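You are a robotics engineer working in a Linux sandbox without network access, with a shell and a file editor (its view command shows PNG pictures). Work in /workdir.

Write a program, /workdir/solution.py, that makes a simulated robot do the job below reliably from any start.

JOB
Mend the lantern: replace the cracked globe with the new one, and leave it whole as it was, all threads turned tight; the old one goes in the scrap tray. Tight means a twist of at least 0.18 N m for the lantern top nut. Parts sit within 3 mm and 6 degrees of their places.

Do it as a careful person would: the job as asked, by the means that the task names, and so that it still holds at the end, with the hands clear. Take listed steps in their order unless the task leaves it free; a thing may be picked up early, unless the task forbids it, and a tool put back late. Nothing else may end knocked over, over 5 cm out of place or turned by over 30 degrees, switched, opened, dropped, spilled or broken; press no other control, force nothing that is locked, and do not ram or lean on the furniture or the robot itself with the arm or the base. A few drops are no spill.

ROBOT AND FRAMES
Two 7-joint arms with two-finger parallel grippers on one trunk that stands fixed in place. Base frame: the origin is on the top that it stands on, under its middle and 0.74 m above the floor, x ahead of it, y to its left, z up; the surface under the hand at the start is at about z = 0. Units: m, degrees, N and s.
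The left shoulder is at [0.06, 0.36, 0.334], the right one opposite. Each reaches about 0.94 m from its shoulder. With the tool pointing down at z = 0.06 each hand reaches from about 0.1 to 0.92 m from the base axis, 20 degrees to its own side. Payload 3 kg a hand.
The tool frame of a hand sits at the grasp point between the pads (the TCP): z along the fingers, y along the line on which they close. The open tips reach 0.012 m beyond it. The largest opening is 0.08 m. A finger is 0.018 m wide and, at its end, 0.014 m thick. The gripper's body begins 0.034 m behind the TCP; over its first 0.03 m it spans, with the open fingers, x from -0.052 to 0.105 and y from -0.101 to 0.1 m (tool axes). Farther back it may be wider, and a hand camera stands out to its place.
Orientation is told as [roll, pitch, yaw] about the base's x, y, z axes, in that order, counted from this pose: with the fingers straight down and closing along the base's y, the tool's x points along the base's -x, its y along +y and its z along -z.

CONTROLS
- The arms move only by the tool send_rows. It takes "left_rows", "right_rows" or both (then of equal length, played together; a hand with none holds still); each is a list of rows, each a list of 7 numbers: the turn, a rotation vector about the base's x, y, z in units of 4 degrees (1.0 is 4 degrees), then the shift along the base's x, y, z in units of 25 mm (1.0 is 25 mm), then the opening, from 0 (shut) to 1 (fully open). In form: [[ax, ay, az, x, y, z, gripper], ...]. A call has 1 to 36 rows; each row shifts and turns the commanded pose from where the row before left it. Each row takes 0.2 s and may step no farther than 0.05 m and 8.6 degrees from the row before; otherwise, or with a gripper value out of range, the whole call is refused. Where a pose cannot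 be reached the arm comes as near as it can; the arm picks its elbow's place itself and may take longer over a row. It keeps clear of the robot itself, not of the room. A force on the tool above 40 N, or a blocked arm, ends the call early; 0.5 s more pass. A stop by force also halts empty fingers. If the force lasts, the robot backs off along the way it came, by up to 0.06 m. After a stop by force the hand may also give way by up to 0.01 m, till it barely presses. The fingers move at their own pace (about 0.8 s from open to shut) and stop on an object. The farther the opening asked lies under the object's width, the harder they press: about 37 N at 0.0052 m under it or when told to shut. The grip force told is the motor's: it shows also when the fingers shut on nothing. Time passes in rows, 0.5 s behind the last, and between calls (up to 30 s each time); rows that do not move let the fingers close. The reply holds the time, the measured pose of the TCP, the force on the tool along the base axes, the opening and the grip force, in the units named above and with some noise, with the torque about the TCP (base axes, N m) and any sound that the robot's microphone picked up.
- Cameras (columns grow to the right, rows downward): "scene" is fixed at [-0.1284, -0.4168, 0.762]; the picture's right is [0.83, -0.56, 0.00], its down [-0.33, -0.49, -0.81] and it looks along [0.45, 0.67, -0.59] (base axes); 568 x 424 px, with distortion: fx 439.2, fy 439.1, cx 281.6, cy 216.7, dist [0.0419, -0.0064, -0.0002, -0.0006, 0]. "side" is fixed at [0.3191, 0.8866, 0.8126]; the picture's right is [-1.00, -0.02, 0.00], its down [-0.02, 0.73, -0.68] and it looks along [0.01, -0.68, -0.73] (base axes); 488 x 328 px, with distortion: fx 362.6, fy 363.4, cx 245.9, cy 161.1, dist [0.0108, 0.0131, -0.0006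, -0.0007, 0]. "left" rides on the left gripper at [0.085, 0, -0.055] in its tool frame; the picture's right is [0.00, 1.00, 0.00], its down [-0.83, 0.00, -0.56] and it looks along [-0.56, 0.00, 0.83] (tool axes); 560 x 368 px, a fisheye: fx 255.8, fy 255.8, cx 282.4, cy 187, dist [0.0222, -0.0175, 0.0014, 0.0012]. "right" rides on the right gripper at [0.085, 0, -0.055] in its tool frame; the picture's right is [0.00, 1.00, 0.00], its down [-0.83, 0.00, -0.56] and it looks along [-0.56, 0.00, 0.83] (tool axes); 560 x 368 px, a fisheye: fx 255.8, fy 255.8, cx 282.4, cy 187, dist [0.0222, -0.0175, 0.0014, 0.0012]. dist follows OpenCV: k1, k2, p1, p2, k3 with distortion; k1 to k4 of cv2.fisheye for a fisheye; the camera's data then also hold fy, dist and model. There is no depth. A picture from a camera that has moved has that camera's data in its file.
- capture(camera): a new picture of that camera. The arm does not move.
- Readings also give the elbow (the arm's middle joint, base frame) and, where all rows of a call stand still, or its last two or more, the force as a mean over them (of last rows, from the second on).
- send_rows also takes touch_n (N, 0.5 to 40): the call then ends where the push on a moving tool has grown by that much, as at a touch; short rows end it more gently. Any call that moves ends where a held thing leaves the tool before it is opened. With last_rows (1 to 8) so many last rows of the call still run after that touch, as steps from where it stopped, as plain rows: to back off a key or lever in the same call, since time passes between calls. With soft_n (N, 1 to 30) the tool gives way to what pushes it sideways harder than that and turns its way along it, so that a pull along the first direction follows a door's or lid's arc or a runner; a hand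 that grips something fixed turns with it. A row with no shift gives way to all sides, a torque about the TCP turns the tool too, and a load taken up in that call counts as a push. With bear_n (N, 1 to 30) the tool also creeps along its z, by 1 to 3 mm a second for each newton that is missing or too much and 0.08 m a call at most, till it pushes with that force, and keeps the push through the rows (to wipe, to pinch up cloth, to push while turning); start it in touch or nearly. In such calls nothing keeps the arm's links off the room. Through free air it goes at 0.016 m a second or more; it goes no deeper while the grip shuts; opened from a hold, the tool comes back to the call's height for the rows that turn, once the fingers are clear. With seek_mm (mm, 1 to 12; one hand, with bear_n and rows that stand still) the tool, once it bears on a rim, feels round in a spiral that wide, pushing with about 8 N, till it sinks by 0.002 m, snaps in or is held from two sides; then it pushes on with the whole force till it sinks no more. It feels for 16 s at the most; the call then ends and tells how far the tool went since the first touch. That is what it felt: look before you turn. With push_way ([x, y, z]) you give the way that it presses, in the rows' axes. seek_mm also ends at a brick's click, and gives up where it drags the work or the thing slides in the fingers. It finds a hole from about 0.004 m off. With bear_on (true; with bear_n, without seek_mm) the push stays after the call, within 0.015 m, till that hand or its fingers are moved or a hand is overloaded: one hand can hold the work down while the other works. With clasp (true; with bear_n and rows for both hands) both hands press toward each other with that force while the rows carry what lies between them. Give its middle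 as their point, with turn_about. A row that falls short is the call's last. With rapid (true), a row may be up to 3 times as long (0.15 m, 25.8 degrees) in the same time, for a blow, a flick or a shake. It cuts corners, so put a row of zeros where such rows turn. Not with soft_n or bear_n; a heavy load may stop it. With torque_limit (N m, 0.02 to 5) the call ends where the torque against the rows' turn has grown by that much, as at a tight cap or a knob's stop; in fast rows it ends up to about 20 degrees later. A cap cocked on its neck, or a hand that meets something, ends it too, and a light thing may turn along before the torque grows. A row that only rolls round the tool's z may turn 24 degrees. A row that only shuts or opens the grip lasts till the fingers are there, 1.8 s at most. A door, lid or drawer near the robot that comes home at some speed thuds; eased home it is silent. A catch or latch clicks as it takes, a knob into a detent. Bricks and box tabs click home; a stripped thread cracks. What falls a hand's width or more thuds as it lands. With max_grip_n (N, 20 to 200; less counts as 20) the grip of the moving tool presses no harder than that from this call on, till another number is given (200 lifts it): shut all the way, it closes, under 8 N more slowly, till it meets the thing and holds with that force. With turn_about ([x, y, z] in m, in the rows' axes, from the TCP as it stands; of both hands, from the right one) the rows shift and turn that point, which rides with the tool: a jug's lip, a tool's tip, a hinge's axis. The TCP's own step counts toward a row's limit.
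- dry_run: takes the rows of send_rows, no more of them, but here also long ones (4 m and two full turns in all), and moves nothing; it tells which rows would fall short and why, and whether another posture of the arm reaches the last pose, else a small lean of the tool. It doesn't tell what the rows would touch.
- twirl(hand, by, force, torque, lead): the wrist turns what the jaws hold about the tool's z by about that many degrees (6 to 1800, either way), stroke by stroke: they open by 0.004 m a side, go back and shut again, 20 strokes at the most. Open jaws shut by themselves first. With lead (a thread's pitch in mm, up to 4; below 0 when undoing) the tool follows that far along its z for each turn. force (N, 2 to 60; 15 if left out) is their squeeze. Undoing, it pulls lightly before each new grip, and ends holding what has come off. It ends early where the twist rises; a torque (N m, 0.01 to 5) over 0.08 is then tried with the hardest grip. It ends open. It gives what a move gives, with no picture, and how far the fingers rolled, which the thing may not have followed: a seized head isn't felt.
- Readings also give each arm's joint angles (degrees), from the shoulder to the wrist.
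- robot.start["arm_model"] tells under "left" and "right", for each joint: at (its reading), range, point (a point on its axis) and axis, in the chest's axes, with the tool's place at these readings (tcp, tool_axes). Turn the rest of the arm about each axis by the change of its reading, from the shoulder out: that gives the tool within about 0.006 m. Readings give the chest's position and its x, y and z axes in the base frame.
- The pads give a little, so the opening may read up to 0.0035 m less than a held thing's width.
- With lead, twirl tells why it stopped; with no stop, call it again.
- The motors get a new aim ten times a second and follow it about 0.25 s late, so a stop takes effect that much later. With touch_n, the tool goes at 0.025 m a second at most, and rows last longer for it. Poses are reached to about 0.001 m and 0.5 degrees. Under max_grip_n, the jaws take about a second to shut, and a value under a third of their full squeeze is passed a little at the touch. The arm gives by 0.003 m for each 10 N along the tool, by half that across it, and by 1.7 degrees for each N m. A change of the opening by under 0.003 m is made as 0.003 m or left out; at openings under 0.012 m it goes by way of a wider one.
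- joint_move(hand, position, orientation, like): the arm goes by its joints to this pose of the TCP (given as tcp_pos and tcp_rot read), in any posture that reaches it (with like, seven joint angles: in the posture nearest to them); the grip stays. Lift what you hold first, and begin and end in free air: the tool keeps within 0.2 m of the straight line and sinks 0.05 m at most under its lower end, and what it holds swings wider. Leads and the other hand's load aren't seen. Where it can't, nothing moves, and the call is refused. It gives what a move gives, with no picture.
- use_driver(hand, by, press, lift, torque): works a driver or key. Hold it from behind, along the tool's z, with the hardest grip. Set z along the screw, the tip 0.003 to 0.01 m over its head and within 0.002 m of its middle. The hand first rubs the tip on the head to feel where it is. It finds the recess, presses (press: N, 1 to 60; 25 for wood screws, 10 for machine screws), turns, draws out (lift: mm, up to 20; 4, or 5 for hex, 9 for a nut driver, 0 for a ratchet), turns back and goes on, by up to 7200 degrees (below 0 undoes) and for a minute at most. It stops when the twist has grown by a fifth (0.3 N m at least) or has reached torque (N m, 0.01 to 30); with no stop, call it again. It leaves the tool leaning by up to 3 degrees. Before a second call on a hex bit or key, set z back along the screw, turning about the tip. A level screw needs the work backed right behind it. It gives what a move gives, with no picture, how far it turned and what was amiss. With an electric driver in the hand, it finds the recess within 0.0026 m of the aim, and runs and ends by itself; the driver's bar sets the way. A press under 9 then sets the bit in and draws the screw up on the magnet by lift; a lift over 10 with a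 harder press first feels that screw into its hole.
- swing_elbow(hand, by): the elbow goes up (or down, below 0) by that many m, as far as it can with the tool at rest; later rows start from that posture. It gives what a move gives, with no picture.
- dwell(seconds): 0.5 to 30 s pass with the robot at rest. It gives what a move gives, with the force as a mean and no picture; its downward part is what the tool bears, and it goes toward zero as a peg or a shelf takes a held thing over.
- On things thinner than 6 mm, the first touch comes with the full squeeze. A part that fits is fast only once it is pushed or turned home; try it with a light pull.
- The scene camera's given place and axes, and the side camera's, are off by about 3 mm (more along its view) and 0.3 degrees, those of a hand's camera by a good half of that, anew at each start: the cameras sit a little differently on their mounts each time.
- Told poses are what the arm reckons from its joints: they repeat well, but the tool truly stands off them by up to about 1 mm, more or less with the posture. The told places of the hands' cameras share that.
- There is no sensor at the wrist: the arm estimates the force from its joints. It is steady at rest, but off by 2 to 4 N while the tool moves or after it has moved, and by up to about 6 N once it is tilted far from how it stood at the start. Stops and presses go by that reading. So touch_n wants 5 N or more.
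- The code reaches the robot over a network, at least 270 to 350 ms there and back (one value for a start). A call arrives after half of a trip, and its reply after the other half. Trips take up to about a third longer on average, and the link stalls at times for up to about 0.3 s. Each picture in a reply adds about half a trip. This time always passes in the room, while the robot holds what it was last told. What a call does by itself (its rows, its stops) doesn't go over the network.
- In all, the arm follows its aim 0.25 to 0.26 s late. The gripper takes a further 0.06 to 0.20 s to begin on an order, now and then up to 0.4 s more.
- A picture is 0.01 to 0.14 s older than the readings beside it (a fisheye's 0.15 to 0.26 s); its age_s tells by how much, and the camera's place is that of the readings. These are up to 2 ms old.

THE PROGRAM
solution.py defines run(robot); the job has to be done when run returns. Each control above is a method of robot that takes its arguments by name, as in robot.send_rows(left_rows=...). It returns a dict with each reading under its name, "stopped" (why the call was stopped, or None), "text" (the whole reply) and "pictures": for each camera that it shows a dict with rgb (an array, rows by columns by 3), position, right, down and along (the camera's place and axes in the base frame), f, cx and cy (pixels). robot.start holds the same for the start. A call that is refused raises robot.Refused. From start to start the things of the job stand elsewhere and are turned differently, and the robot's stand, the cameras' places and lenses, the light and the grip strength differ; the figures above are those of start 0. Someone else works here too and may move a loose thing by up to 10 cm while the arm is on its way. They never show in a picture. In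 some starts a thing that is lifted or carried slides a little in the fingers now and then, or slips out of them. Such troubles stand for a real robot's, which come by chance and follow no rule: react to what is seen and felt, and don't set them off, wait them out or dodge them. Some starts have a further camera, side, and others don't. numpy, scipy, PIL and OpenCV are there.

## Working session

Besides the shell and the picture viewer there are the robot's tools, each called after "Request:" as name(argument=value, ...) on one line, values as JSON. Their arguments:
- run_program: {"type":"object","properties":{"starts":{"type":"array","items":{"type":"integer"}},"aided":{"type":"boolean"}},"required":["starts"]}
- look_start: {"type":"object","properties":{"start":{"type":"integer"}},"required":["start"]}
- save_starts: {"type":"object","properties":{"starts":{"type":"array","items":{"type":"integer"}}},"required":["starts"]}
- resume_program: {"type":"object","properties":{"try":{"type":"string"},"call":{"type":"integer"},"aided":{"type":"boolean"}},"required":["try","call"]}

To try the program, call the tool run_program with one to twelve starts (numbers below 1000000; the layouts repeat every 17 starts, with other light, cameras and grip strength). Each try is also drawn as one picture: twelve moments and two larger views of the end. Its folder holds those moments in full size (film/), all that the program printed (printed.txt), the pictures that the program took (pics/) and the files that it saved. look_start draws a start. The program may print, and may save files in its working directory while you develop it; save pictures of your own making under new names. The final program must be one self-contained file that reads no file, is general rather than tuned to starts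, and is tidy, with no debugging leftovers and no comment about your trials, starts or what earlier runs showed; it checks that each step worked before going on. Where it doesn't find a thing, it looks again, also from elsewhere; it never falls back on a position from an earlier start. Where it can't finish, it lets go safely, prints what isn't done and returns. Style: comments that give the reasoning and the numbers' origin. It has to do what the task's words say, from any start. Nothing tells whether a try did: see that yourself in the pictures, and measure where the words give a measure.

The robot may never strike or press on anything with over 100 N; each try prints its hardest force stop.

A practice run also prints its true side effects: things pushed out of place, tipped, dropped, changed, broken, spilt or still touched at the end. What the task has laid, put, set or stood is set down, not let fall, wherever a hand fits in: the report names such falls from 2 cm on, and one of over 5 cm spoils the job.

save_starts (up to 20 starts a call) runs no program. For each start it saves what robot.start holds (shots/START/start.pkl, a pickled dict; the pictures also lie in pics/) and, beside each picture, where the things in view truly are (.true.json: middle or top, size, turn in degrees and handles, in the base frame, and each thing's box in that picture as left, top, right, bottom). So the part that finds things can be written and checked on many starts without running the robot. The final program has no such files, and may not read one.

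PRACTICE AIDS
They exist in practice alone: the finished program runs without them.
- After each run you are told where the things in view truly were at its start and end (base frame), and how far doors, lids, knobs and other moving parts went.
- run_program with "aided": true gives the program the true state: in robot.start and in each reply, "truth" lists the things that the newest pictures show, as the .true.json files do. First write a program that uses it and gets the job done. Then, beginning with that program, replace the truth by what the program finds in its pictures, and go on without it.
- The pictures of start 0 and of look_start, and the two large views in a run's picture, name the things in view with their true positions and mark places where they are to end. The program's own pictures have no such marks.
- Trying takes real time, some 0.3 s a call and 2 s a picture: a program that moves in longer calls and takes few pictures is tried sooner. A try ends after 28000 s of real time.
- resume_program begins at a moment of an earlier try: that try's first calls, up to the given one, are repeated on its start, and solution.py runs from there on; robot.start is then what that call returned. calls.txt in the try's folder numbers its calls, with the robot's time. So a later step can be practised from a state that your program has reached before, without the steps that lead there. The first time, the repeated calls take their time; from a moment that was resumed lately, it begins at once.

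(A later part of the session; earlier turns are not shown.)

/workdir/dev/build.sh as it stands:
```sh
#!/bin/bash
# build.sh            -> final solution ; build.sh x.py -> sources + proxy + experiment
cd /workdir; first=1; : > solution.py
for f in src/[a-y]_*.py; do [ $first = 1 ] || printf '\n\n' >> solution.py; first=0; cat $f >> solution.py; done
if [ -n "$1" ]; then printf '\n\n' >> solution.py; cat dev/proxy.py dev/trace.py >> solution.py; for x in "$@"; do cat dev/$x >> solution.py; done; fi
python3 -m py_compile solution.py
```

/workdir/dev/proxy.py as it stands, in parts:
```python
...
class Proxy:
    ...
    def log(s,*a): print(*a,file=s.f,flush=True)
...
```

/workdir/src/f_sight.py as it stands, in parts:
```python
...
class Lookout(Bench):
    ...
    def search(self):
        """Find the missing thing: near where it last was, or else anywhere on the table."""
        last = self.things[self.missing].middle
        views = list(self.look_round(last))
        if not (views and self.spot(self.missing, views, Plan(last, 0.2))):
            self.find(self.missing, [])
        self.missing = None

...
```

```bash
cd /workdir; head -16 solution.py; cat dev/lint.py
```

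```text
"""Mend the gas lantern: undo the top nut, lift off the hood, the vent ring and the cracked globe,
stand that in the scrap tray, build the lantern up again round the new globe and tighten the nut.

One arm does the work while the other keeps out of its way. The parts are solids of revolution:
each is found by its colour and then placed to a fraction of a millimetre by fitting its outline
to the hand camera's pictures. Lengths are in metres and angles in degrees, unless noted.
"""
import copy

import cv2
import numpy as np
from scipy import ndimage
from scipy.spatial.transform import Rotation

MM = 0.001
UP = np.array([0.0, 0.0, 1.0])
# attribute and name check of the sources
exec(open('/workdir/dev/use.py').read())
import ast,builtins,re
j=Job(FakeRobot(pickle.load(open('/workdir/shots/0/start.pkl','rb'))))
tree=ast.parse(_src); used=set()
for c in tree.body:
    for n in ast.walk(c):
        if isinstance(n,ast.Attribute):
            used.add(n.attr); base=ast.unparse(n.value)
            if base in('arm','self.arm','self.other') and n.attr not in dir(j.arm): print('arm lacks',n.attr,n.lineno)
            if base=='self' and isinstance(c,ast.ClassDef) and issubclass(globals()[c.name],Bench) and n.attr not in dir(j): print('job lacks',n.attr,n.lineno)
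        if isinstance(n,ast.Name) and isinstance(n.ctx,ast.Load): used.add(n.id)
stored={n.id for n in ast.walk(tree) if isinstance(n,ast.Name) and isinstance(n.ctx,ast.Store)}|{a.arg for a in ast.walk(tree) if isinstance(a,ast.arg)}|{n.name for n in ast.walk(tree) if isinstance(n,(ast.FunctionDef,ast.ClassDef,ast.ExceptHandler))}
for n in ast.walk(tree):
    if isinstance(n,ast.Name) and n.id not in stored and n.id not in dir(builtins) and n.id not in('cv2','np','ndimage','Rotation'): print('undefined',n.id,n.lineno)
    if isinstance(n,ast.FunctionDef) and n.name not in used and not n.name.startswith('__') and n.name!='run': print('unused',n.name)
for n in tree.body:
    if isinstance(n,ast.Assign) and isinstance(n.targets[0],ast.Name) and n.targets[0].id not in used: print('unused',n.targets[0].id)
for i,l in enumerate(_src.split('\n')):
    if len(l)>120: print('long',len(l),l.strip()[:60])
```

```bash
cd /workdir; sed -i "s/('cv2','np'/('copy','cv2','np'/" dev/lint.py; python3 dev/lint.py
```

```text
(no output)
```

Request:
run_program(starts=[1049,1038,1054,1056,1036,1058], aided=true)

```text
start 1049: the program ran to its end; ended at 1322 s after 856 calls; force stops 0; side effects: none; picture: runs/049_start1049/film.png
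truly, at the start (base frame, m): gas lantern base middle [0.194, 0.135, 0.099], turned -149.0 degrees; new globe middle [0.486, 0.175, 0.028], turned -11.0 degrees; vent ring middle [0.194, 0.135, 0.152], turned -150.0 degrees; lantern hood middle [0.194, 0.135, 0.175], turned -149.0 degrees; lantern top nut middle [0.194, 0.135, 0.193], turned -149.0 degrees; cracked globe middle [0.194, 0.135, 0.112], turned -150.0 degrees; scrap tray top [0.27, -0.16, 0.004], turned -90.0 degrees; leaflet middle [0.605, 0.242, 0.133], turned -81.0 degrees
truly, at the end (base frame, m): gas lantern base middle [0.201, 0.159, 0.099], turned -147.0 degrees; new globe middle [0.201, 0.16, 0.112], turned -22.0 degrees; lantern hood middle [0.201, 0.16, 0.174], turned -144.0 degrees; lantern top nut middle [0.201, 0.159, 0.193], turned 85.0 degrees; cracked globe middle [0.271, -0.162, 0.039], turned -146.0 degrees; scrap tray top [0.27, -0.16, 0.004], turned -90.0 degrees; scrap tray middle [0.27, -0.16, 0.015], turned -90.0 degrees
The nut is tight: it stood a twist of 0.22 and then of 0.31 N m.
Done: the lantern is whole with the new globe, and the old globe is in the tray.

start 1038: the program ran to its end; ended at 1236 s after 813 calls; force stops 0; side effects: none; picture: runs/049_start1038/film.png
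truly, at the start (base frame, m): gas lantern base middle [0.278, 0.079, 0.099], turned -42.0 degrees; new globe middle [0.123, 0.197, 0.035], turned -84.0 degrees; lantern hood middle [0.278, 0.079, 0.174], turned -42.0 degrees; lantern top nut middle [0.278, 0.079, 0.193], turned -42.0 degrees; cracked globe middle [0.278, 0.079, 0.112], turned -42.0 degrees; scrap tray top [0.27, -0.16, 0.004], turned -90.0 degrees; leaflet middle [0.607, 0.33, 0.133], turned -87.0 degrees; scrap tray middle [0.27, -0.16, 0.015], turned -90.0 degrees
truly, at the end (base frame, m): gas lantern base middle [0.277, 0.087, 0.099], turned -44.0 degrees; new globe middle [0.276, 0.088, 0.112], turned -112.0 degrees; lantern hood middle [0.277, 0.087, 0.174], turned -40.0 degrees; lantern top nut middle [0.277, 0.087, 0.193], turned -54.0 degrees; cracked globe middle [0.269, -0.163, 0.039], turned -25.0 degrees; scrap tray top [0.27, -0.16, 0.004], turned -90.0 degrees; scrap tray middle [0.27, -0.16, 0.015], turned -90.0 degrees
The nut is tight: it stood a twist of 0.46 and then of 0.44 N m.
Done: the lantern is whole with the new globe, and the old globe is in the tray.

start 1054: the program ran to its end; ended at 1187 s after 766 calls; force stops 1, the hardest at 40 N; side effects: none; picture: runs/049_start1054/film.png
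truly, at the start (base frame, m): gas lantern base middle [0.329, 0.187, 0.099], turned -11.0 degrees; new globe middle [0.209, 0.178, 0.035], turned -62.0 degrees; vent ring middle [0.329, 0.187, 0.152], turned -11.0 degrees; lantern hood middle [0.329, 0.187, 0.174], turned -11.0 degrees; lantern top nut middle [0.329, 0.187, 0.193], turned -11.0 degrees; cracked globe middle [0.329, 0.187, 0.112], turned -11.0 degrees; scrap tray top [0.27, -0.06, 0.004], turned -90.0 degrees; leaflet middle [0.567, 0.426, 0.133], turned -78.0 degrees; scrap tray middle [0.27, -0.06, 0.015], turned -90.0 degrees
truly, at the end (base frame, m): gas lantern base middle [0.337, 0.208, 0.099], turned -9.0 degrees; new globe middle [0.337, 0.208, 0.112], turned 134.0 degrees; vent ring middle [0.336, 0.208, 0.151], turned -10.0 degrees; lantern hood middle [0.336, 0.208, 0.174], turned 52.0 degrees; lantern top nut middle [0.337, 0.208, 0.193], turned 25.0 degrees; cracked globe middle [0.272, -0.064, 0.039], turned -62.0 degrees; scrap tray top [0.27, -0.06, 0.004], turned -90.0 degrees; leaflet middle [0.567, 0.426, 0.133], turned -78.0 degrees; scrap tray middle [0.27, -0.06, 0.015], turned -90.0 degrees
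Trying again: the hand was stopped: the force on the tool passed its limit at 40 N (the readings are from after the stop).
The nut is tight: it stood a twist of 0.26 and then of 0.67 N m.
Done: the lantern is whole with the new globe, and the old globe is in the tray.

start 1056: the program ran to its end; ended at 1356 s after 866 calls; force stops 0; side effects: none; picture: runs/049_start1056/film.png
truly, at the start (base frame, m): gas lantern base middle [0.207, 0.118, 0.099], turned -153.0 degrees; new globe middle [0.336, 0.104, 0.035], turned -125.0 degrees; lantern hood middle [0.207, 0.118, 0.174], turned -153.0 degrees; lantern top nut middle [0.207, 0.118, 0.193], turned -153.0 degrees; cracked globe middle [0.207, 0.118, 0.112], turned -153.0 degrees; scrap tray top [0.336, -0.091, 0.004], turned -63.0 degrees; leaflet middle [0.596, 0.244, 0.133], turned -94.0 degrees; scrap tray middle [0.336, -0.091, 0.015], turned -63.0 degrees
truly, at the end (base frame, m): gas lantern base middle [0.217, 0.124, 0.099], turned -160.0 degrees; new globe middle [0.217, 0.124, 0.112], turned 86.0 degrees; lantern hood middle [0.217, 0.124, 0.174], turned -168.0 degrees; lantern top nut middle [0.217, 0.124, 0.193], turned 135.0 degrees; cracked globe middle [0.336, -0.092, 0.039], turned -174.0 degrees; scrap tray top [0.336, -0.091, 0.004], turned -63.0 degrees; scrap tray middle [0.336, -0.091, 0.015], turned -63.0 degrees; leaflet middle [0.596, 0.244, 0.133], turned -94.0 degrees
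The nut is tight: it stood a twist of 0.26 and then of 0.37 N m.
Done: the lantern is whole with the new globe, and the old globe is in the tray.

start 1036: the program ran to its end; ended at 1293 s after 811 calls; force stops 0; side effects: none; picture: runs/049_start1036/film.png
truly, at the start (base frame, m): gas lantern base middle [0.319, 0.116, 0.099], turned -140.0 degrees; new globe middle [0.41, 0.209, 0.035], turned -98.0 degrees; vent ring middle [0.319, 0.116, 0.152], turned -140.0 degrees; lantern hood middle [0.319, 0.116, 0.174], turned -140.0 degrees; lantern top nut middle [0.319, 0.116, 0.193], turned -140.0 degrees; cracked globe middle [0.319, 0.116, 0.112], turned -140.0 degrees; scrap tray top [0.32, -0.21, 0.004], turned -90.0 degrees; leaflet middle [0.666, 0.193, 0.133], turned -92.0 degrees
truly, at the end (base frame, m): gas lantern base middle [0.322, 0.135, 0.099], turned -148.0 degrees; new globe middle [0.322, 0.136, 0.112], turned -126.0 degrees; vent ring middle [0.322, 0.136, 0.151], turned -149.0 degrees; lantern hood middle [0.322, 0.136, 0.174], turned -148.0 degrees; lantern top nut middle [0.322, 0.135, 0.193], turned 168.0 degrees; cracked globe middle [0.322, -0.214, 0.039], turned -160.0 degrees; scrap tray top [0.32, -0.21, 0.004], turned -90.0 degrees; leaflet middle [0.666, 0.193, 0.133], turned -92.0 degrees
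Trying again: the nut slipped out of the fingers.
Trying again: the hood slipped out of the fingers.
The nut is tight: it stood a twist of 0.29 and then of 0.39 N m.
Done: the lantern is whole with the new globe, and the old globe is in the tray.

start 1058: the program ran to its end; ended at 1260 s after 788 calls; force stops 0; side effects: none; picture: runs/049_start1058/film.png
truly, at the start (base frame, m): gas lantern base middle [0.275, 0.11, 0.099], turned -62.0 degrees; new globe middle [0.218, 0.18, 0.035], turned -88.0 degrees; lantern hood middle [0.275, 0.11, 0.174], turned -62.0 degrees; lantern top nut middle [0.275, 0.11, 0.193], turned -62.0 degrees; cracked globe middle [0.275, 0.11, 0.112], turned -62.0 degrees; scrap tray top [0.27, -0.16, 0.004], turned -90.0 degrees; leaflet middle [0.562, 0.245, 0.133], turned -77.0 degrees; scrap tray middle [0.27, -0.16, 0.015], turned -90.0 degrees
truly, at the end (base frame, m): gas lantern base middle [0.281, 0.128, 0.099], turned -58.0 degrees; new globe middle [0.281, 0.129, 0.112], turned 133.0 degrees; lantern hood middle [0.281, 0.129, 0.174], turned -100.0 degrees; lantern top nut middle [0.281, 0.128, 0.193], turned -84.0 degrees; cracked globe middle [0.272, -0.162, 0.039], turned -8.0 degrees; scrap tray top [0.27, -0.16, 0.004], turned -90.0 degrees; leaflet middle [0.562, 0.245, 0.133], turned -77.0 degrees; scrap tray middle [0.27, -0.16, 0.015], turned -90.0 degrees
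The nut is tight: it stood a twist of 0.29 and then of 0.40 N m.
Done: the lantern is whole with the new globe, and the old globe is in the tray.
```

```bash
cd /workdir; grep -n -B14 -A6 "passed its limit" runs/049_start1054/log.txt | cut -c1-260 | grep -v "fit \[" | head -50
```

```text
853-702 dry every row is in reach
854-703 t1110.2 send_rows r 16  [0.3368, 0.2083, 0.2477] [-0.1, -0.1, -117.1] F [0.2, -0.1, 1.5] Mz -0.02 w 0.0418 0.1 q [56, 19, 8, 106, -3, 55, -177] 
855-704 capture right {'base': (337, 209, 99, -8, 0), 'new': (337, 209, 112, 135, 0), 'ring': (336, 209, 152, -9, 0), 'hood': (336, 209, 175, 53, 0), 'nut': (337, 209, 194, 84, 0), 'cra': (272, -64, 39, -62, 0), 'tray': (270, -60, 15, -90, 0)}
858-NUT 0.71 true 0.5 yaw nut 84 hood 53 base -8 [0.337, 0.209]
859-705 t1112.0 send_rows r 1  [0.3371, 0.2105, 0.2475] [0.0, 0.0, -117.1] F [-0.2, -0.7, 1.3] Mz -0.05 w 0.0418 0.0 q [57, 20, 8, 105, -3, 56, -177] 
860-706 t1114.7 send_rows r 9 {'touch_n': 8} [0.3366, 0.2107, 0.207] [0.0, 0.0, -117.1] F [-0.5, 0.7, 0.0] Mz 0.01 w 0.0418 0.1 q [56, 23, 8, 107, -4, 51, -176] 
861-707 t1116.2 send_rows r 1 {'max_grip_n': 38} [0.3371, 0.2103, 0.2074] [0.0, 0.0, -117.2] F [-0.1, 0.4, 0.3] Mz -0.06 w 0.0248 37.7 q [56, 23, 8, 107, -4, 51, -176] 
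862-708 t1117.6 send_rows r 3  [0.3372, 0.2106, 0.2073] [0.0, 0.1, -117.2] F [-3.3, -5.8, 16.1] Mz -0.07 w 0.0248 37.3 q [56, 23, 9, 107, -4, 50, -176] 
863-709 t1118.7 send_rows r 1  [0.3376, 0.2105, 0.2065] [0.1, 0.0, -124.2] F [-1.9, -2.9, 12.3] Mz 0.18 w 0.0248 38.0 q [59, 23, 6, 107, -3, 51, -170] 
864-710 t1119.7 send_rows r 1  [0.3378, 0.2105, 0.2064] [0.0, 0.3, -131.0] F [-0.6, -5.3, 15.1] Mz -0.1 w 0.0246 37.6 q [60, 23, 5, 107, -3, 50, -163] 
865-711 t1120.8 send_rows r 1  [0.338, 0.2104, 0.2064] [0.0, 0.2, -138.3] F [-2.2, -4.2, 15.5] Mz -0.16 w 0.0246 37.0 q [60, 23, 4, 107, -2, 50, -156] 
866-712 t1122.0 send_rows r 1  [0.3381, 0.2101, 0.2064] [0.0, 0.3, -145.1] F [-1.4, -5.0, 15.8] Mz -0.1 w 0.0246 37.3 q [61, 23, 3, 107, -2, 50, -150] 
867:713 t1123.2 send_rows r 1  [0.3383, 0.21, 0.2065] [-0.1, 0.2, -149.5] F [-0.3, -0.5, 1.3] Mz -0.11 w 0.0246 37.5 q [61, 22, 3, 107, -1, 50, -146] stopped in row 1 (right hand): the force on the tool passed its limit at 40 N (the readings are from after the
868:STEP back_off right held None stack ['new globe', 'ring', 'hood', 'nut'] trouble Unfinished('the hand was stopped: the force on the tool passed its limit at 40 N (the readings are from after the stop)') {'base': [337.3, 210.4, 0.6], 'tray': [272.5, -62.5, 
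869-714 t1124.3 send_rows r 1  [0.3383, 0.21, 0.2065] [-0.1, 0.2, -149.5] F [0.0, -0.1, 0.7] Mz -0.13 w 0.0246 37.1 q [61, 22, 3, 107, -2, 50, -146] 
870-715 t1125.5 send_rows r 1  [0.3383, 0.21, 0.2064] [-0.1, 0.2, -149.5] F [-0.3, 0.0, 0.4] Mz -0.14 w 0.0408 0.1 q [61, 22, 3, 107, -2, 50, -146] 
871-716 t1127.0 send_rows r 3  [0.338, 0.21, 0.2361] [-0.1, 0.2, -149.5] F [-0.8, 0.1, -0.4] Mz -0.16 w 0.0408 0.2 q [61, 20, 3, 106, -2, 54, -146] 
872-STEP tighten right held None stack ['new globe', 'ring', 'hood', 'nut'] trouble None {'base': [337.3, 210.4, 0.6], 'tray': [272.5, -62.5, 0.0], 'old globe': [272.0, -62.3, 4.1], 'new globe': [337.3, 210.4, 77.6], 'ring': [337.3, 210.4, 141.6], 'hood': [337
873-717 dry every row is in reach
874-718 t1128.5 send_rows r 1  [0.338, 0.2095, 0.2473] [-0.1, 0.2, -149.5] F [-0.7, 1.0, -0.9] Mz -0.16 w 0.0408 0.2 q [61, 19, 4, 105, -2, 55, -146] 
```

```bash
cd /workdir; python3 - <<'E'
import re,glob,numpy as np
for r in sorted(glob.glob('runs/049_*')+glob.glob('runs/046_*')):
    F=[]
    for l in open(r+'/log.txt'):
        m=re.match(r'(\d+) t\S+ send_rows (\w) (\d+) .*?F \[(.*?)\] Mz',l)
        if m:
            f=np.array(eval(m[4])); F.append((round(np.linalg.norm(f)),int(m[1]),int(m[3]),f.round().tolist()))
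    print(r,sorted(F)[-4:])
E
grep NUT runs/049_start1054/log.txt; grep NUT runs/049_start1049/log.txt
```

```text
runs/046_start1017 [(22, 111, 3, [-1.0, -8.0, 20.0]), (22, 197, 3, [-3.0, -5.0, 21.0]), (22, 260, 3, [1.0, -7.0, 21.0]), (23, 221, 3, [-2.0, -9.0, 22.0])]
runs/046_start1031 [(19, 173, 31, [-5.0, -5.0, 17.0]), (19, 223, 31, [-6.0, -6.0, 18.0]), (20, 98, 31, [-4.0, -7.0, 18.0]), (20, 189, 31, [-6.0, -5.0, 18.0])]
runs/046_start213 [(26, 122, 1, [-3.0, -11.0, 23.0]), (29, 121, 3, [-3.0, -11.0, 27.0]), (31, 269, 32, [-6.0, -9.0, 29.0]), (35, 212, 32, [-5.0, -11.0, 33.0])]
runs/046_start217 [(24, 79, 1, [-1.0, -9.0, 22.0]), (24, 82, 1, [-0.0, -7.0, 23.0]), (25, 78, 3, [-2.0, -8.0, 24.0]), (25, 90, 1, [1.0, -8.0, 23.0])]
runs/046_start222 [(25, 176, 3, [-5.0, -8.0, 24.0]), (26, 137, 31, [-2.0, -9.0, 24.0]), (28, 151, 3, [-4.0, -10.0, 26.0]), (29, 177, 31, [0.0, -8.0, 28.0])]
runs/046_start241 [(20, 654, 1, [-2.0, -8.0, 18.0]), (20, 656, 1, [-4.0, -8.0, 18.0]), (21, 136, 34, [-1.0, -8.0, 20.0]), (21, 488, 3, [-3.0, -8.0, 19.0])]
runs/049_start1036 [(22, 207, 31, [-2.0, -9.0, 20.0]), (22, 743, 1, [-6.0, -7.0, 20.0]), (24, 130, 31, [-3.0, -7.0, 22.0]), (26, 190, 31, [-1.0, -9.0, 24.0])]
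runs/049_start1038 [(28, 171, 31, [-4.0, -10.0, 26.0]), (28, 195, 31, [0.0, -10.0, 26.0]), (28, 211, 3, [-4.0, -10.0, 26.0]), (33, 252, 3, [-3.0, -10.0, 31.0])]
runs/049_start1049 [(24, 186, 3, [-1.0, -8.0, 22.0]), (25, 211, 1, [-2.0, -10.0, 22.0]), (25, 235, 3, [-2.0, -8.0, 23.0]), (27, 210, 3, [-2.0, -11.0, 25.0])]
runs/049_start1054 [(19, 693, 1, [-3.0, -6.0, 18.0]), (19, 694, 1, [-3.0, -6.0, 17.0]), (20, 197, 31, [-1.0, -6.0, 19.0]), (21, 164, 31, [-4.0, -7.0, 20.0])]
runs/049_start1056 [(22, 133, 31, [-2.0, -6.0, 22.0]), (22, 293, 3, [0.0, -6.0, 21.0]), (23, 156, 3, [-3.0, -8.0, 22.0]), (27, 109, 31, [-3.0, -10.0, 24.0])]
runs/049_start1058 [(25, 141, 3, [-4.0, -10.0, 22.0]), (25, 156, 3, [-2.0, -11.0, 22.0]), (25, 194, 3, [-5.0, -10.0, 22.0]), (25, 264, 3, [-3.0, -10.0, 23.0])]
   fit ['NUT'] dof 3 share 0.89 99 at [328.91 188.53 187.61] d [ 0.07 -0.16  0.17] tilt [0. 0.] sd [0.2  0.12 0.29]
NUT 0.17 true -0.5 yaw nut -11 hood -11 base -11 [0.329, 0.187]
   fit ['NUT'] dof 3 share 0.94 97 at [336.21 191.63 187.77] d [ 0.08  0.09 -0.05] tilt [0. 0.] sd [0.21 0.11 0.29]
NUT 0.12 true 0.5 yaw nut 56 hood -1 base -1 [0.335, 0.19]
   fit ['NUT'] dof 3 share 0.88 100 at [336.16 191.93 188.51] d [ 0.02 -0.18  0.55] tilt [0. 0.] sd [0.2  0.12 0.29]
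NUT 0.67 true 0.5 yaw nut -68 hood 0 base -1 [0.336, 0.19]
   fit ['NUT'] dof 3 share 0.89 100 at [337.01 192.38 188.92] d [-0.12 -0.15  0.95] tilt [0. 0.] sd [0.2  0.12 0.29]
NUT 1.62 true 1.5 yaw nut -177 hood 0 base 0 [0.336, 0.191]
   fit ['NUT'] dof 3 share 0.88 100 at [338.26 192.58 189.64] d [0.05 0.04 0.93] tilt [0. 0.] sd [0.2  0.12 0.29]
NUT 2.55 true 2.5 yaw nut 75 hood 1 base 1 [0.338, 0.191]
   fit ['NUT'] dof 3 share 0.94 101 at [339.49 192.76 190.55] d [0.26 0.57 0.05] tilt [0. 0.] sd [0.2  0.12 0.28]
NUT 2.60 true 2.5 yaw nut -33 hood 2 base 2 [0.339, 0.191]
   fit ['NUT'] dof 3 share 0.95 101 at [340.06 193.45 190.91] d [-0.02 -0.08  0.84] tilt [0. 0.] sd [0.2  0.12 0.28]
NUT 3.44 true 3.5 yaw nut -143 hood 3 base 3 [0.339, 0.192]
   fit ['NUT'] dof 3 share 0.87 101 at [340.84 193.53 191.79] d [0.06 0.06 0.96] tilt [0. 0.] sd [0.2  0.12 0.28]
NUT 4.40 true 4.5 yaw nut 111 hood 4 base 3 [0.34, 0.192]
   fit ['NUT'] dof 3 share 0.87 101 at [342.49 193.99 192.45] d [-0.27 -0.51  0.6 ] tilt [0. 0.] sd [0.19 0.12 0.27]
NUT 5.00 true 4.5 yaw nut 1 hood 6 base 5 [0.342, 0.192]
   fit ['NUT'] dof 3 share 0.91 102 at [342.97 193.84 193.42] d [0.26 0.52 0.56] tilt [0. 0.] sd [0.2  0.12 0.28]
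NUT 5.57 true 5.5 yaw nut -105 hood 7 base 5 [0.342, 0.193]
   fit ['NUT'] dof 3 share 0.91 102 at [343.86 194.85 193.23] d [-0.01 -0.18  0.35] tilt [0. 0.] sd [0.2  0.11 0.27]
NUT 5.92 true 5.5 yaw nut 147 hood 7 base 6 [0.343, 0.193]
   fit ['NUT'] dof 3 share 0.84 103 at [344.06 194.16 193.78] d [-0.03 -0.14 -0.16] tilt [0. 0.] sd [0.2  0.12 0.28]
NUT 5.76 true 5.5 yaw nut 40 hood 8 base 6 [0.344, 0.193]
   fit ['NUT'] dof 3 share 0.88 84 at [344.26 195.92 199.88] d [0.27 1.64 0.38] tilt [0.04 0.09] sd [0.29 0.08 0.22]
   fit ['NUT'] dof 3 share 0.93 83 at [483.35 -45.43  29.66] d [ 0.01  0.15 -0.13] tilt [-0.08  0.06] sd [0.3  0.08 0.23]
   fit ['NUT'] dof 3 share 0.95 97 at [483.88 -45.4    0.34] d [-0.47 -0.17  0.34] tilt [0. 0.] sd [0.22 0.18 0.37]
   fit ['NUT'] dof 3 share 0.93 97 at [483.38 -45.03   0.63] d [-0.5   0.37  0.28] tilt [0. 0.] sd [0.27 0.08 0.36]
   fit ['NUT'] dof 3 share 0.95 82 at [483.49 -43.58   1.38] d [0.11 1.38 0.76] tilt [0.04 0.3 ] sd [0.29 0.08 0.22]
   fit ['NUT'] dof 3 share 0.99 82 at [344.23 194.5  222.62] d [ 0.46 -0.68 -0.77] tilt [-0.06 -0.13] sd [0.29 0.08 0.22]
   fit ['NUT'] dof 3 share 0.96 82 at [344.35 194.87 200.48] d [-0.17  0.54  0.06] tilt [-0.03 -0.22] sd [0.31 0.08 0.23]
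   fit ['NUT'] dof 3 share 0.88 97 at [344.19 195.1  193.69] d [-0.04 -0.43  0.55] tilt [0. 0.] sd [0.21 0.1  0.31]
   fit ['NUT'] dof 3 share 0.80 101 at [344.23 195.03 193.98] d [-0.02 -0.11  0.96] tilt [0. 0.] sd [0.13 0.21 0.3 ]
NUT 6.96 true 5.5 yaw nut 53 hood 66 base 6 [0.344, 0.193]
   fit ['NUT'] dof 3 share 0.89 102 at [343.7  196.11 193.24] d [ 0.21 -0.14 -1.47] tilt [0. 0.] sd [0.12 0.2  0.3 ]
NUT 5.49 true 5.5 yaw nut 152 hood 64 base 5 [0.343, 0.194]
   fit ['NUT'] dof 3 share 0.90 102 at [342.49 197.98 192.17] d [-0.12  0.1  -1.24] tilt [0. 0.] sd [0.13 0.2  0.29]
NUT 4.25 true 4.5 yaw nut -118 hood 64 base 3 [0.342, 0.196]
   fit ['NUT'] dof 3 share 0.87 102 at [341.59 199.45 191.43] d [ 0.28 -0.16 -0.57] tilt [0. 0.] sd [0.12 0.2  0.29]
NUT 3.69 true 3.5 yaw nut -27 hood 63 base 1 [0.341, 0.198]
   fit ['NUT'] dof 3 share 0.89 100 at [340.44 200.72 190.92] d [-0.1   0.16 -0.64] tilt [0. 0.] sd [0.12 0.2  0.29]
NUT 3.04 true 2.5 yaw nut 64 hood 61 base 0 [0.34, 0.199]
   fit ['NUT'] dof 3 share 0.87 101 at [339.56 201.78 190.08] d [ 0.23 -0.03 -0.53] tilt [0. 0.] sd [0.12 0.2  0.29]
NUT 2.51 true 2.5 yaw nut 153 hood 59 base -2 [0.339, 0.2]
   fit ['NUT'] dof 3 share 0.88 100 at [337.29 204.75 189.52] d [-0.29  0.15 -0.74] tilt [0. 0.] sd [0.13 0.2  0.3 ]
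NUT 1.77 true 1.5 yaw nut -116 hood 55 base -6 [0.337, 0.203]
   fit ['NUT'] dof 3 share 0.88 100 at [336.79 208.09 188.88] d [ 0.16 -0.18 -0.39] tilt [0. 0.] sd [0.13 0.2  0.31]
NUT 1.38 true 0.5 yaw nut -23 hood 53 base -8 [0.336, 0.206]
   fit ['NUT'] dof 3 share 0.90 100 at [337.51 210.24 188.33] d [-0.15  0.09 -0.67] tilt [0. 0.] sd [0.12 0.2  0.3 ]
NUT 0.71 true 0.5 yaw nut 84 hood 53 base -8 [0.337, 0.209]
   fit ['NUT'] dof 3 share 0.89 98 at [337.29 210.4  188.01] d [ 0.14  0.01 -0.04] tilt [0. 0.] sd [0.12 0.21 0.31]
NUT 0.67 true -0.5 yaw nut 54 hood 52 base -8 [0.337, 0.209]
   fit ['NUT'] dof 3 share 0.88 98 at [336.63 209.75 187.78] d [ 0.01 -0.06 -0.03] tilt [0. 0.] sd [0.13 0.21 0.3 ]
NUT 0.64 true -0.5 yaw nut 25 hood 52 base -9 [0.336, 0.208]
   fit ['NUT'] dof 3 share 0.86 99 at [337.35 209.45 187.88] d [-0.05  0.04  0.03] tilt [0. 0.] sd [0.12 0.2  0.3 ]
NUT 0.67 true -0.5 yaw nut 25 hood 52 base -9 [0.337, 0.208]
   fit ['NUT'] dof 3 share 0.75 100 at [194.09 137.15 187.64] d [ 0.07 -0.17  0.31] tilt [0. 0.] sd [0.22 0.1  0.3 ]
NUT 0.31 true -0.5 yaw nut -149 hood -149 base -149 [0.194, 0.135]
   fit ['NUT'] dof 3 share 0.87 97 at [198.16 139.66 187.53] d [ 0.09 -0.12 -0.29] tilt [0. 0.] sd [0.22 0.1  0.3 ]
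NUT 0.02 true 0.5 yaw nut -78 hood -141 base -143 [0.198, 0.138]
   fit ['NUT'] dof 3 share 0.86 100 at [198.86 140.31 188.04] d [0.3  0.52 0.8 ] tilt [0. 0.] sd [0.22 0.1  0.3 ]
NUT 0.83 true 0.5 yaw nut -179 hood -141 base -142 [0.198, 0.139]
   fit ['NUT'] dof 3 share 0.90 100 at [199.74 140.53 188.96] d [-0.06 -0.01  0.51] tilt [0. 0.] sd [0.22 0.1  0.29]
NUT 1.33 true 1.5 yaw nut 74 hood -140 base -142 [0.199, 0.139]
   fit ['NUT'] dof 3 share 0.79 100 at [200.42 141.35 189.71] d [-0.33 -0.66  0.91] tilt [0. 0.] sd [0.22 0.1  0.29]
NUT 2.24 true 2.5 yaw nut -28 hood -139 base -141 [0.2, 0.14]
   fit ['NUT'] dof 3 share 0.85 100 at [203.84 143.48 190.35] d [-0.03 -0.23  0.98] tilt [0. 0.] sd [0.22 0.09 0.29]
NUT 3.22 true 2.5 yaw nut -120 hood -135 base -136 [0.203, 0.142]
   fit ['NUT'] dof 3 share 0.88 101 at [204.9  144.06 191.38] d [0.19 0.78 0.28] tilt [0. 0.] sd [0.21 0.09 0.28]
NUT 3.50 true 3.5 yaw nut 145 hood -134 base -135 [0.204, 0.143]
   fit ['NUT'] dof 3 share 0.87 101 at [205.43 144.75 191.99] d [-0.18 -0.61  0.86] tilt [0. 0.] sd [0.21 0.09 0.28]
NUT 4.36 true 4.5 yaw nut 52 hood -133 base -135 [0.205, 0.143]
   fit ['NUT'] dof 3 share 0.88 101 at [207.15 145.39 192.58] d [0.22 0.63 0.62] tilt [0. 0.] sd [0.22 0.1  0.29]
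NUT 4.98 true 5.5 yaw nut -36 hood -131 base -133 [0.206, 0.144]
   fit ['NUT'] dof 3 share 0.87 101 at [207.96 145.69 193.49] d [-0.11 -0.71  1.43] tilt [0. 0.] sd [0.21 0.09 0.27]
NUT 6.40 true 5.5 yaw nut -143 hood -130 base -132 [0.207, 0.144]
   fit ['NUT'] dof 3 share 0.85 101 at [209.5  146.36 193.03] d [ 0.08  1.   -0.75] tilt [0. 0.] sd [0.22 0.1  0.3 ]
NUT 5.66 true 5.5 yaw nut 106 hood -129 base -131 [0.209, 0.145]
   fit ['NUT'] dof 3 share 0.89 87 at [210.17 146.88 199.98] d [0.68 1.   0.38] tilt [0.03 0.1 ] sd [0.31 0.08 0.24]
   fit ['NUT'] dof 3 share 0.94 86 at [389.91 -13.7   29.76] d [ 0.52  0.45 -0.12] tilt [-0.1 -0. ] sd [0.3  0.08 0.22]
   fit ['NUT'] dof 3 share 0.91 97 at [389.62 -13.53   0.38] d [-0.09  0.27  0.38] tilt [0. 0.] sd [0.27 0.07 0.35]
   fit ['NUT'] dof 3 share 0.88 97 at [389.09 -13.76   0.41] d [-0.54 -0.23  0.03] tilt [0. 0.] sd [0.26 0.11 0.37]
   fit ['NUT'] dof 3 share 0.94 88 at [388.46 -12.77   0.85] d [-0.74  1.41  0.44] tilt [ 0.06 -0.19] sd [0.3  0.08 0.22]
   fit ['NUT'] dof 3 share 1.00 86 at [208.44 146.74 223.31] d [-0.4  -0.55 -0.23] tilt [0. 0.] sd [0.29 0.08 0.22]
   fit ['NUT'] dof 3 share 0.95 86 at [208.88 146.85 200.53] d [ 0.01  0.12 -0.18] tilt [-0.12  0.07] sd [0.32 0.08 0.24]
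   fit ['NUT'] dof 3 share 0.95 87 at [209.45 147.07 200.6 ] d [-0.03  0.02  0.37] tilt [-0.12  0.07] sd [0.31 0.08 0.23]
   fit ['NUT'] dof 3 share 0.82 98 at [209.15 146.   193.69] d [-0.09 -0.23  0.54] tilt [0. 0.] sd [0.22 0.09 0.32]
   fit ['NUT'] dof 3 share 0.84 103 at [209.04 146.45 193.69] d [-0.18 -0.19  0.49] tilt [0. 0.] sd [0.1  0.22 0.29]
NUT 6.49 true 5.5 yaw nut 115 hood -127 base -131 [0.209, 0.145]
   fit ['NUT'] dof 3 share 0.81 102 at [207.8  148.16 192.94] d [-0.27 -0.01 -0.64] tilt [0. 0.] sd [0.1  0.21 0.28]
NUT 5.85 true 5.5 yaw nut -158 hood -130 base -133 [0.208, 0.147]
   fit ['NUT'] dof 3 share 0.84 101 at [206.56 149.67 191.79] d [ 0.24 -0.12 -1.49] tilt [0. 0.] sd [0.1  0.21 0.29]
NUT 4.36 true 4.5 yaw nut -67 hood -133 base -136 [0.207, 0.148]
   fit ['NUT'] dof 3 share 0.87 101 at [206.   150.91 190.93] d [-0.18  0.02 -0.51] tilt [0. 0.] sd [0.1  0.21 0.29]
NUT 3.85 true 3.5 yaw nut 21 hood -134 base -137 [0.206, 0.149]
   fit ['NUT'] dof 3 share 0.76 100 at [205.05 152.11 190.39] d [ 0.41 -0.09 -1.19] tilt [0. 0.] sd [0.11 0.21 0.29]
NUT 2.66 true 2.5 yaw nut 112 hood -135 base -138 [0.205, 0.151]
   fit ['NUT'] dof 3 share 0.79 100 at [204.2  153.46 189.6 ] d [-0.31  0.06 -0.42] tilt [0. 0.] sd [0.11 0.22 0.3 ]
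NUT 2.24 true 2.5 yaw nut -159 hood -136 base -139 [0.204, 0.152]
   fit ['NUT'] dof 3 share 0.85 100 at [203.18 154.72 188.72] d [ 0.42 -0.09 -0.83] tilt [0. 0.] sd [0.1  0.22 0.3 ]
NUT 1.41 true 1.5 yaw nut -68 hood -138 base -141 [0.203, 0.153]
   fit ['NUT'] dof 3 share 0.90 100 at [202.84 156.94 188.07] d [-0.13 -0.08 -0.32] tilt [0. 0.] sd [0.09 0.21 0.29]
NUT 1.09 true 0.5 yaw nut 24 hood -139 base -142 [0.203, 0.156]
   fit ['NUT'] dof 3 share 0.87 100 at [202.06 160.04 187.29] d [-0.11  0.   -0.79] tilt [0. 0.] sd [0.1  0.22 0.3 ]
NUT 0.29 true -0.5 yaw nut 121 hood -141 base -144 [0.202, 0.159]
   fit ['NUT'] dof 3 share 0.83 100 at [201.9  160.07 187.32] d [0.1  0.   0.03] tilt [0. 0.] sd [0.1  0.22 0.3 ]
NUT 0.32 true -0.5 yaw nut 98 hood -141 base -144 [0.202, 0.159]
   fit ['NUT'] dof 3 share 0.74 100 at [201.61 160.8  187.34] d [-0.06  0.07  0.04] tilt [0. 0.] sd [0.1  0.22 0.3 ]
NUT 0.36 true -0.5 yaw nut 85 hood -144 base -147 [0.201, 0.159]
```

```bash
cd /workdir; python3 - <<'E'
import re,glob,numpy as np
for r in sorted(glob.glob('runs/04[4-9]_*')+glob.glob('runs/03[67]_*')):
    try: L=[re.search(r"base (-?\d+) \[(.*?)\]",l) for l in open(r+'/log.txt') if l.startswith('NUT') and 'true' in l]
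    except FileNotFoundError: continue
    if not L: continue
    a=np.array([[int(m[1]),*eval(m[2])] for m in L]); t=(a[:,0]-a[0,0]+180)%360-180; d=np.linalg.norm(a[:,1:]-a[0,1:],axis=1)*1e3
    print(r[5:],len(L),'turn end %d max %d'%(t[-1],np.abs(t).max()),'shift end %d max %d'%(d[-1],d.max()))
E
```

```text
036_start220 22 turn end -3 max 3 shift end 0 max 1
036_start223 12 turn end 2 max 2 shift end 1 max 1
036_start225 23 turn end -4 max 4 shift end 5 max 5
036_start226 22 turn end -13 max 13 shift end 14 max 14
036_start227 23 turn end -4 max 10 shift end 21 max 21
036_start228 23 turn end 1 max 6 shift end 12 max 12
036_start229 24 turn end -8 max 10 shift end 21 max 21
036_start230 23 turn end -3 max 5 shift end 8 max 8
036_start231 22 turn end -7 max 10 shift end 21 max 21
036_start232 23 turn end -1 max 8 shift end 13 max 13
036_start233 22 turn end 2 max 8 shift end 8 max 8
036_start96 23 turn end -1 max 9 shift end 17 max 17
037_start223 23 turn end 0 max 2 shift end 4 max 4
037_start234 22 turn end -3 max 3 shift end 4 max 4
037_start235 22 turn end 6 max 17 shift end 21 max 22
037_start236 24 turn end -2 max 2 shift end 2 max 2
037_start237 22 turn end 5 max 16 shift end 22 max 23
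037_start238 24 turn end 5 max 10 shift end 9 max 11
037_start239 23 turn end -2 max 3 shift end 8 max 8
037_start240 23 turn end 3 max 8 shift end 10 max 10
037_start241 22 turn end -1 max 12 shift end 17 max 17
037_start242 23 turn end 0 max 2 shift end 1 max 2
037_start243 22 turn end 3 max 6 shift end 3 max 5
037_start244 25 turn end -4 max 4 shift end 10 max 10
044_start1031 24 turn end -6 max 8 shift end 20 max 20
044_start1032 12 turn end 11 max 11 shift end 11 max 11
045_start1015 22 turn end -1 max 1 shift end 3 max 3
045_start1017 25 turn end -4 max 4 shift end 7 max 7
045_start1031 24 turn end -22 max 22 shift end 17 max 18
045_start1032 23 turn end -3 max 13 shift end 25 max 25
046_start1017 24 turn end 1 max 3 shift end 3 max 4
046_start1031 27 turn end -2 max 6 shift end 12 max 12
046_start213 24 turn end 8 max 21 shift end 23 max 23
046_start217 23 turn end -1 max 2 shift end 1 max 2
046_start222 24 turn end 0 max 14 shift end 12 max 13
046_start241 22 turn end 3 max 12 shift end 15 max 15
049_start1036 23 turn end -8 max 11 shift end 19 max 19
049_start1038 23 turn end -2 max 5 shift end 8 max 8
049_start1049 22 turn end 2 max 18 shift end 24 max 25
049_start1054 24 turn end 2 max 17 shift end 22 max 23
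049_start1056 23 turn end -7 max 7 shift end 11 max 11
049_start1058 23 turn end 4 max 15 shift end 18 max 18
```

View /workdir/runs/049_start1049/film.png

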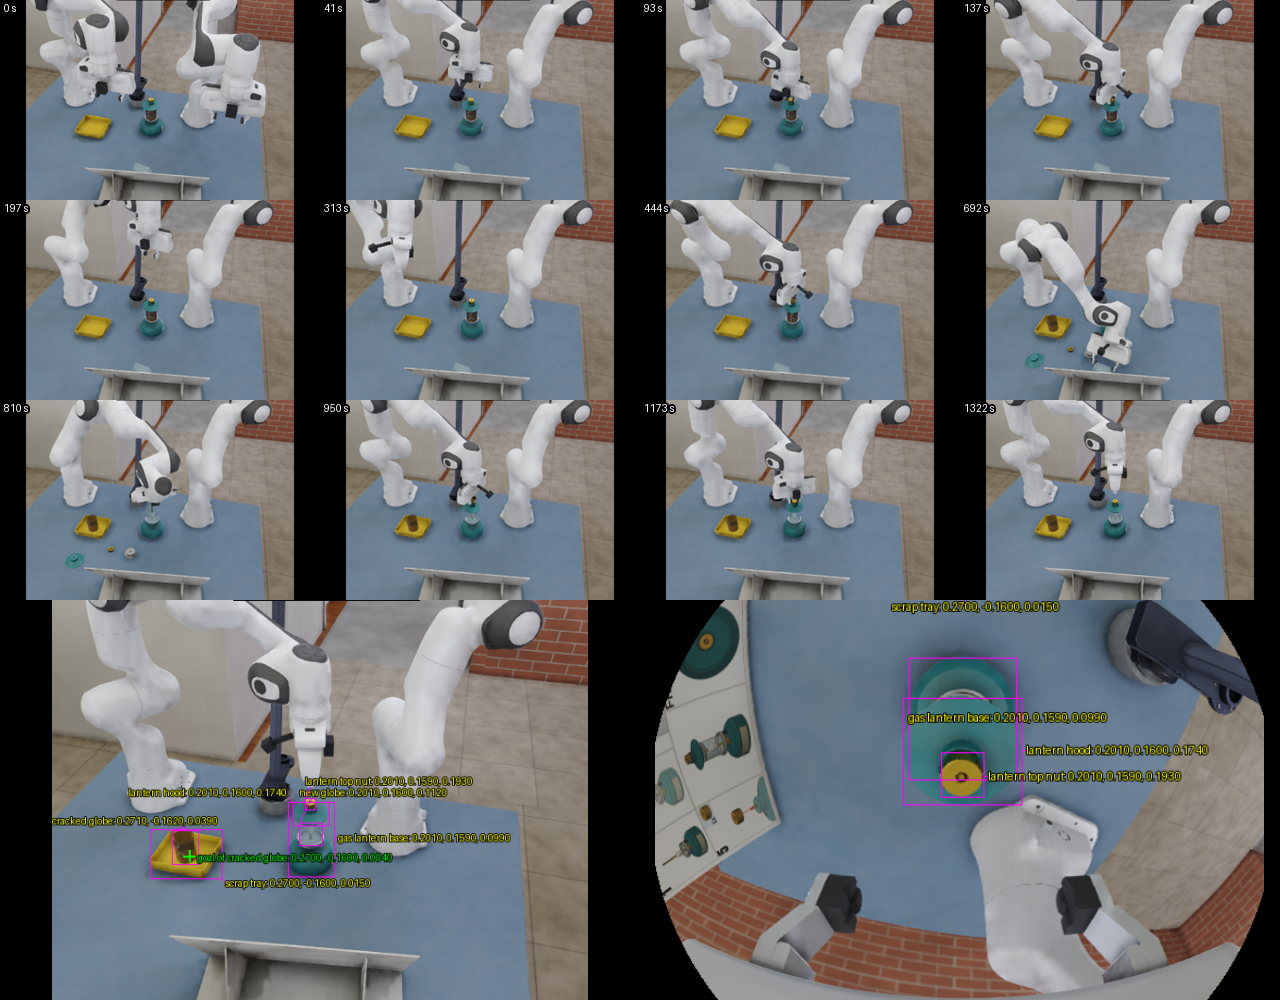

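```bash
cd /workdir; dev/build.sh; python3 dev/lint.py; cmp solution.py dev/final_049.py && echo same; rm -rf dev/src_049; cp -r src dev/src_049; diff dev/final_047.py solution.py
```

```text
same
7a8,9
> import copy
> 
208a211
>         self.tolerance = 0.8   # how many pixels an edge may lie off and still count as in place
417c420
<     return Fit(bodies, np.mean((np.abs(miss) < 0.8) & (contrast > 6)), len(miss), spread)
---
>     return Fit(bodies, np.mean((np.abs(miss) < views[0].tolerance) & (contrast > 6)), len(miss), spread)
487a491
>             "tint": ramp(blue, 0.03, -0.12),
492a497,509
> def tinted(view):
>     """The view, showing only how much less blue than the table things are. A lying clear globe has streaks
>     stronger than its outline, but here is one even patch, of 30 grey levels and with soft edges."""
>     patchy = copy.copy(view)
>     patchy.rgb, patchy.slopes, patchy.tolerance = np.dstack([45 * colours(view)["tint"]] * 3), None, 2.0
>     return patchy
> 
> 
> def clearest(views, name, body):
>     """These views, in the form that shows a part's outline best."""
>     return [tinted(view) for view in views] if name == "new globe" and body.lying else views
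> 
> 
1162a1180
>         views = clearest(views, name, bodies[0]) if bodies else []
1204c1222
<             one = fit(views, bodies, slack, others=others, reaches=(12, 8, 4, 2.5, 2))
---
>             one = fit(clearest(views, name, bodies[0]), bodies, slack, others=others, reaches=(12, 8, 4, 2.5, 2))
1248c1266,1267
<         found = best_fit([view], [body], slack, shifts, others=self.in_the_way(name), reaches=reaches)
---
>         found = best_fit(clearest([view], name, body), [body], slack, shifts,
>                          others=self.in_the_way(name), reaches=reaches)
1261c1280
<         if len(views) < 3:
---
>         if len(views) < (1 if self.other.mount.known else 3):   # if the other arm has had its turn, any will do
```

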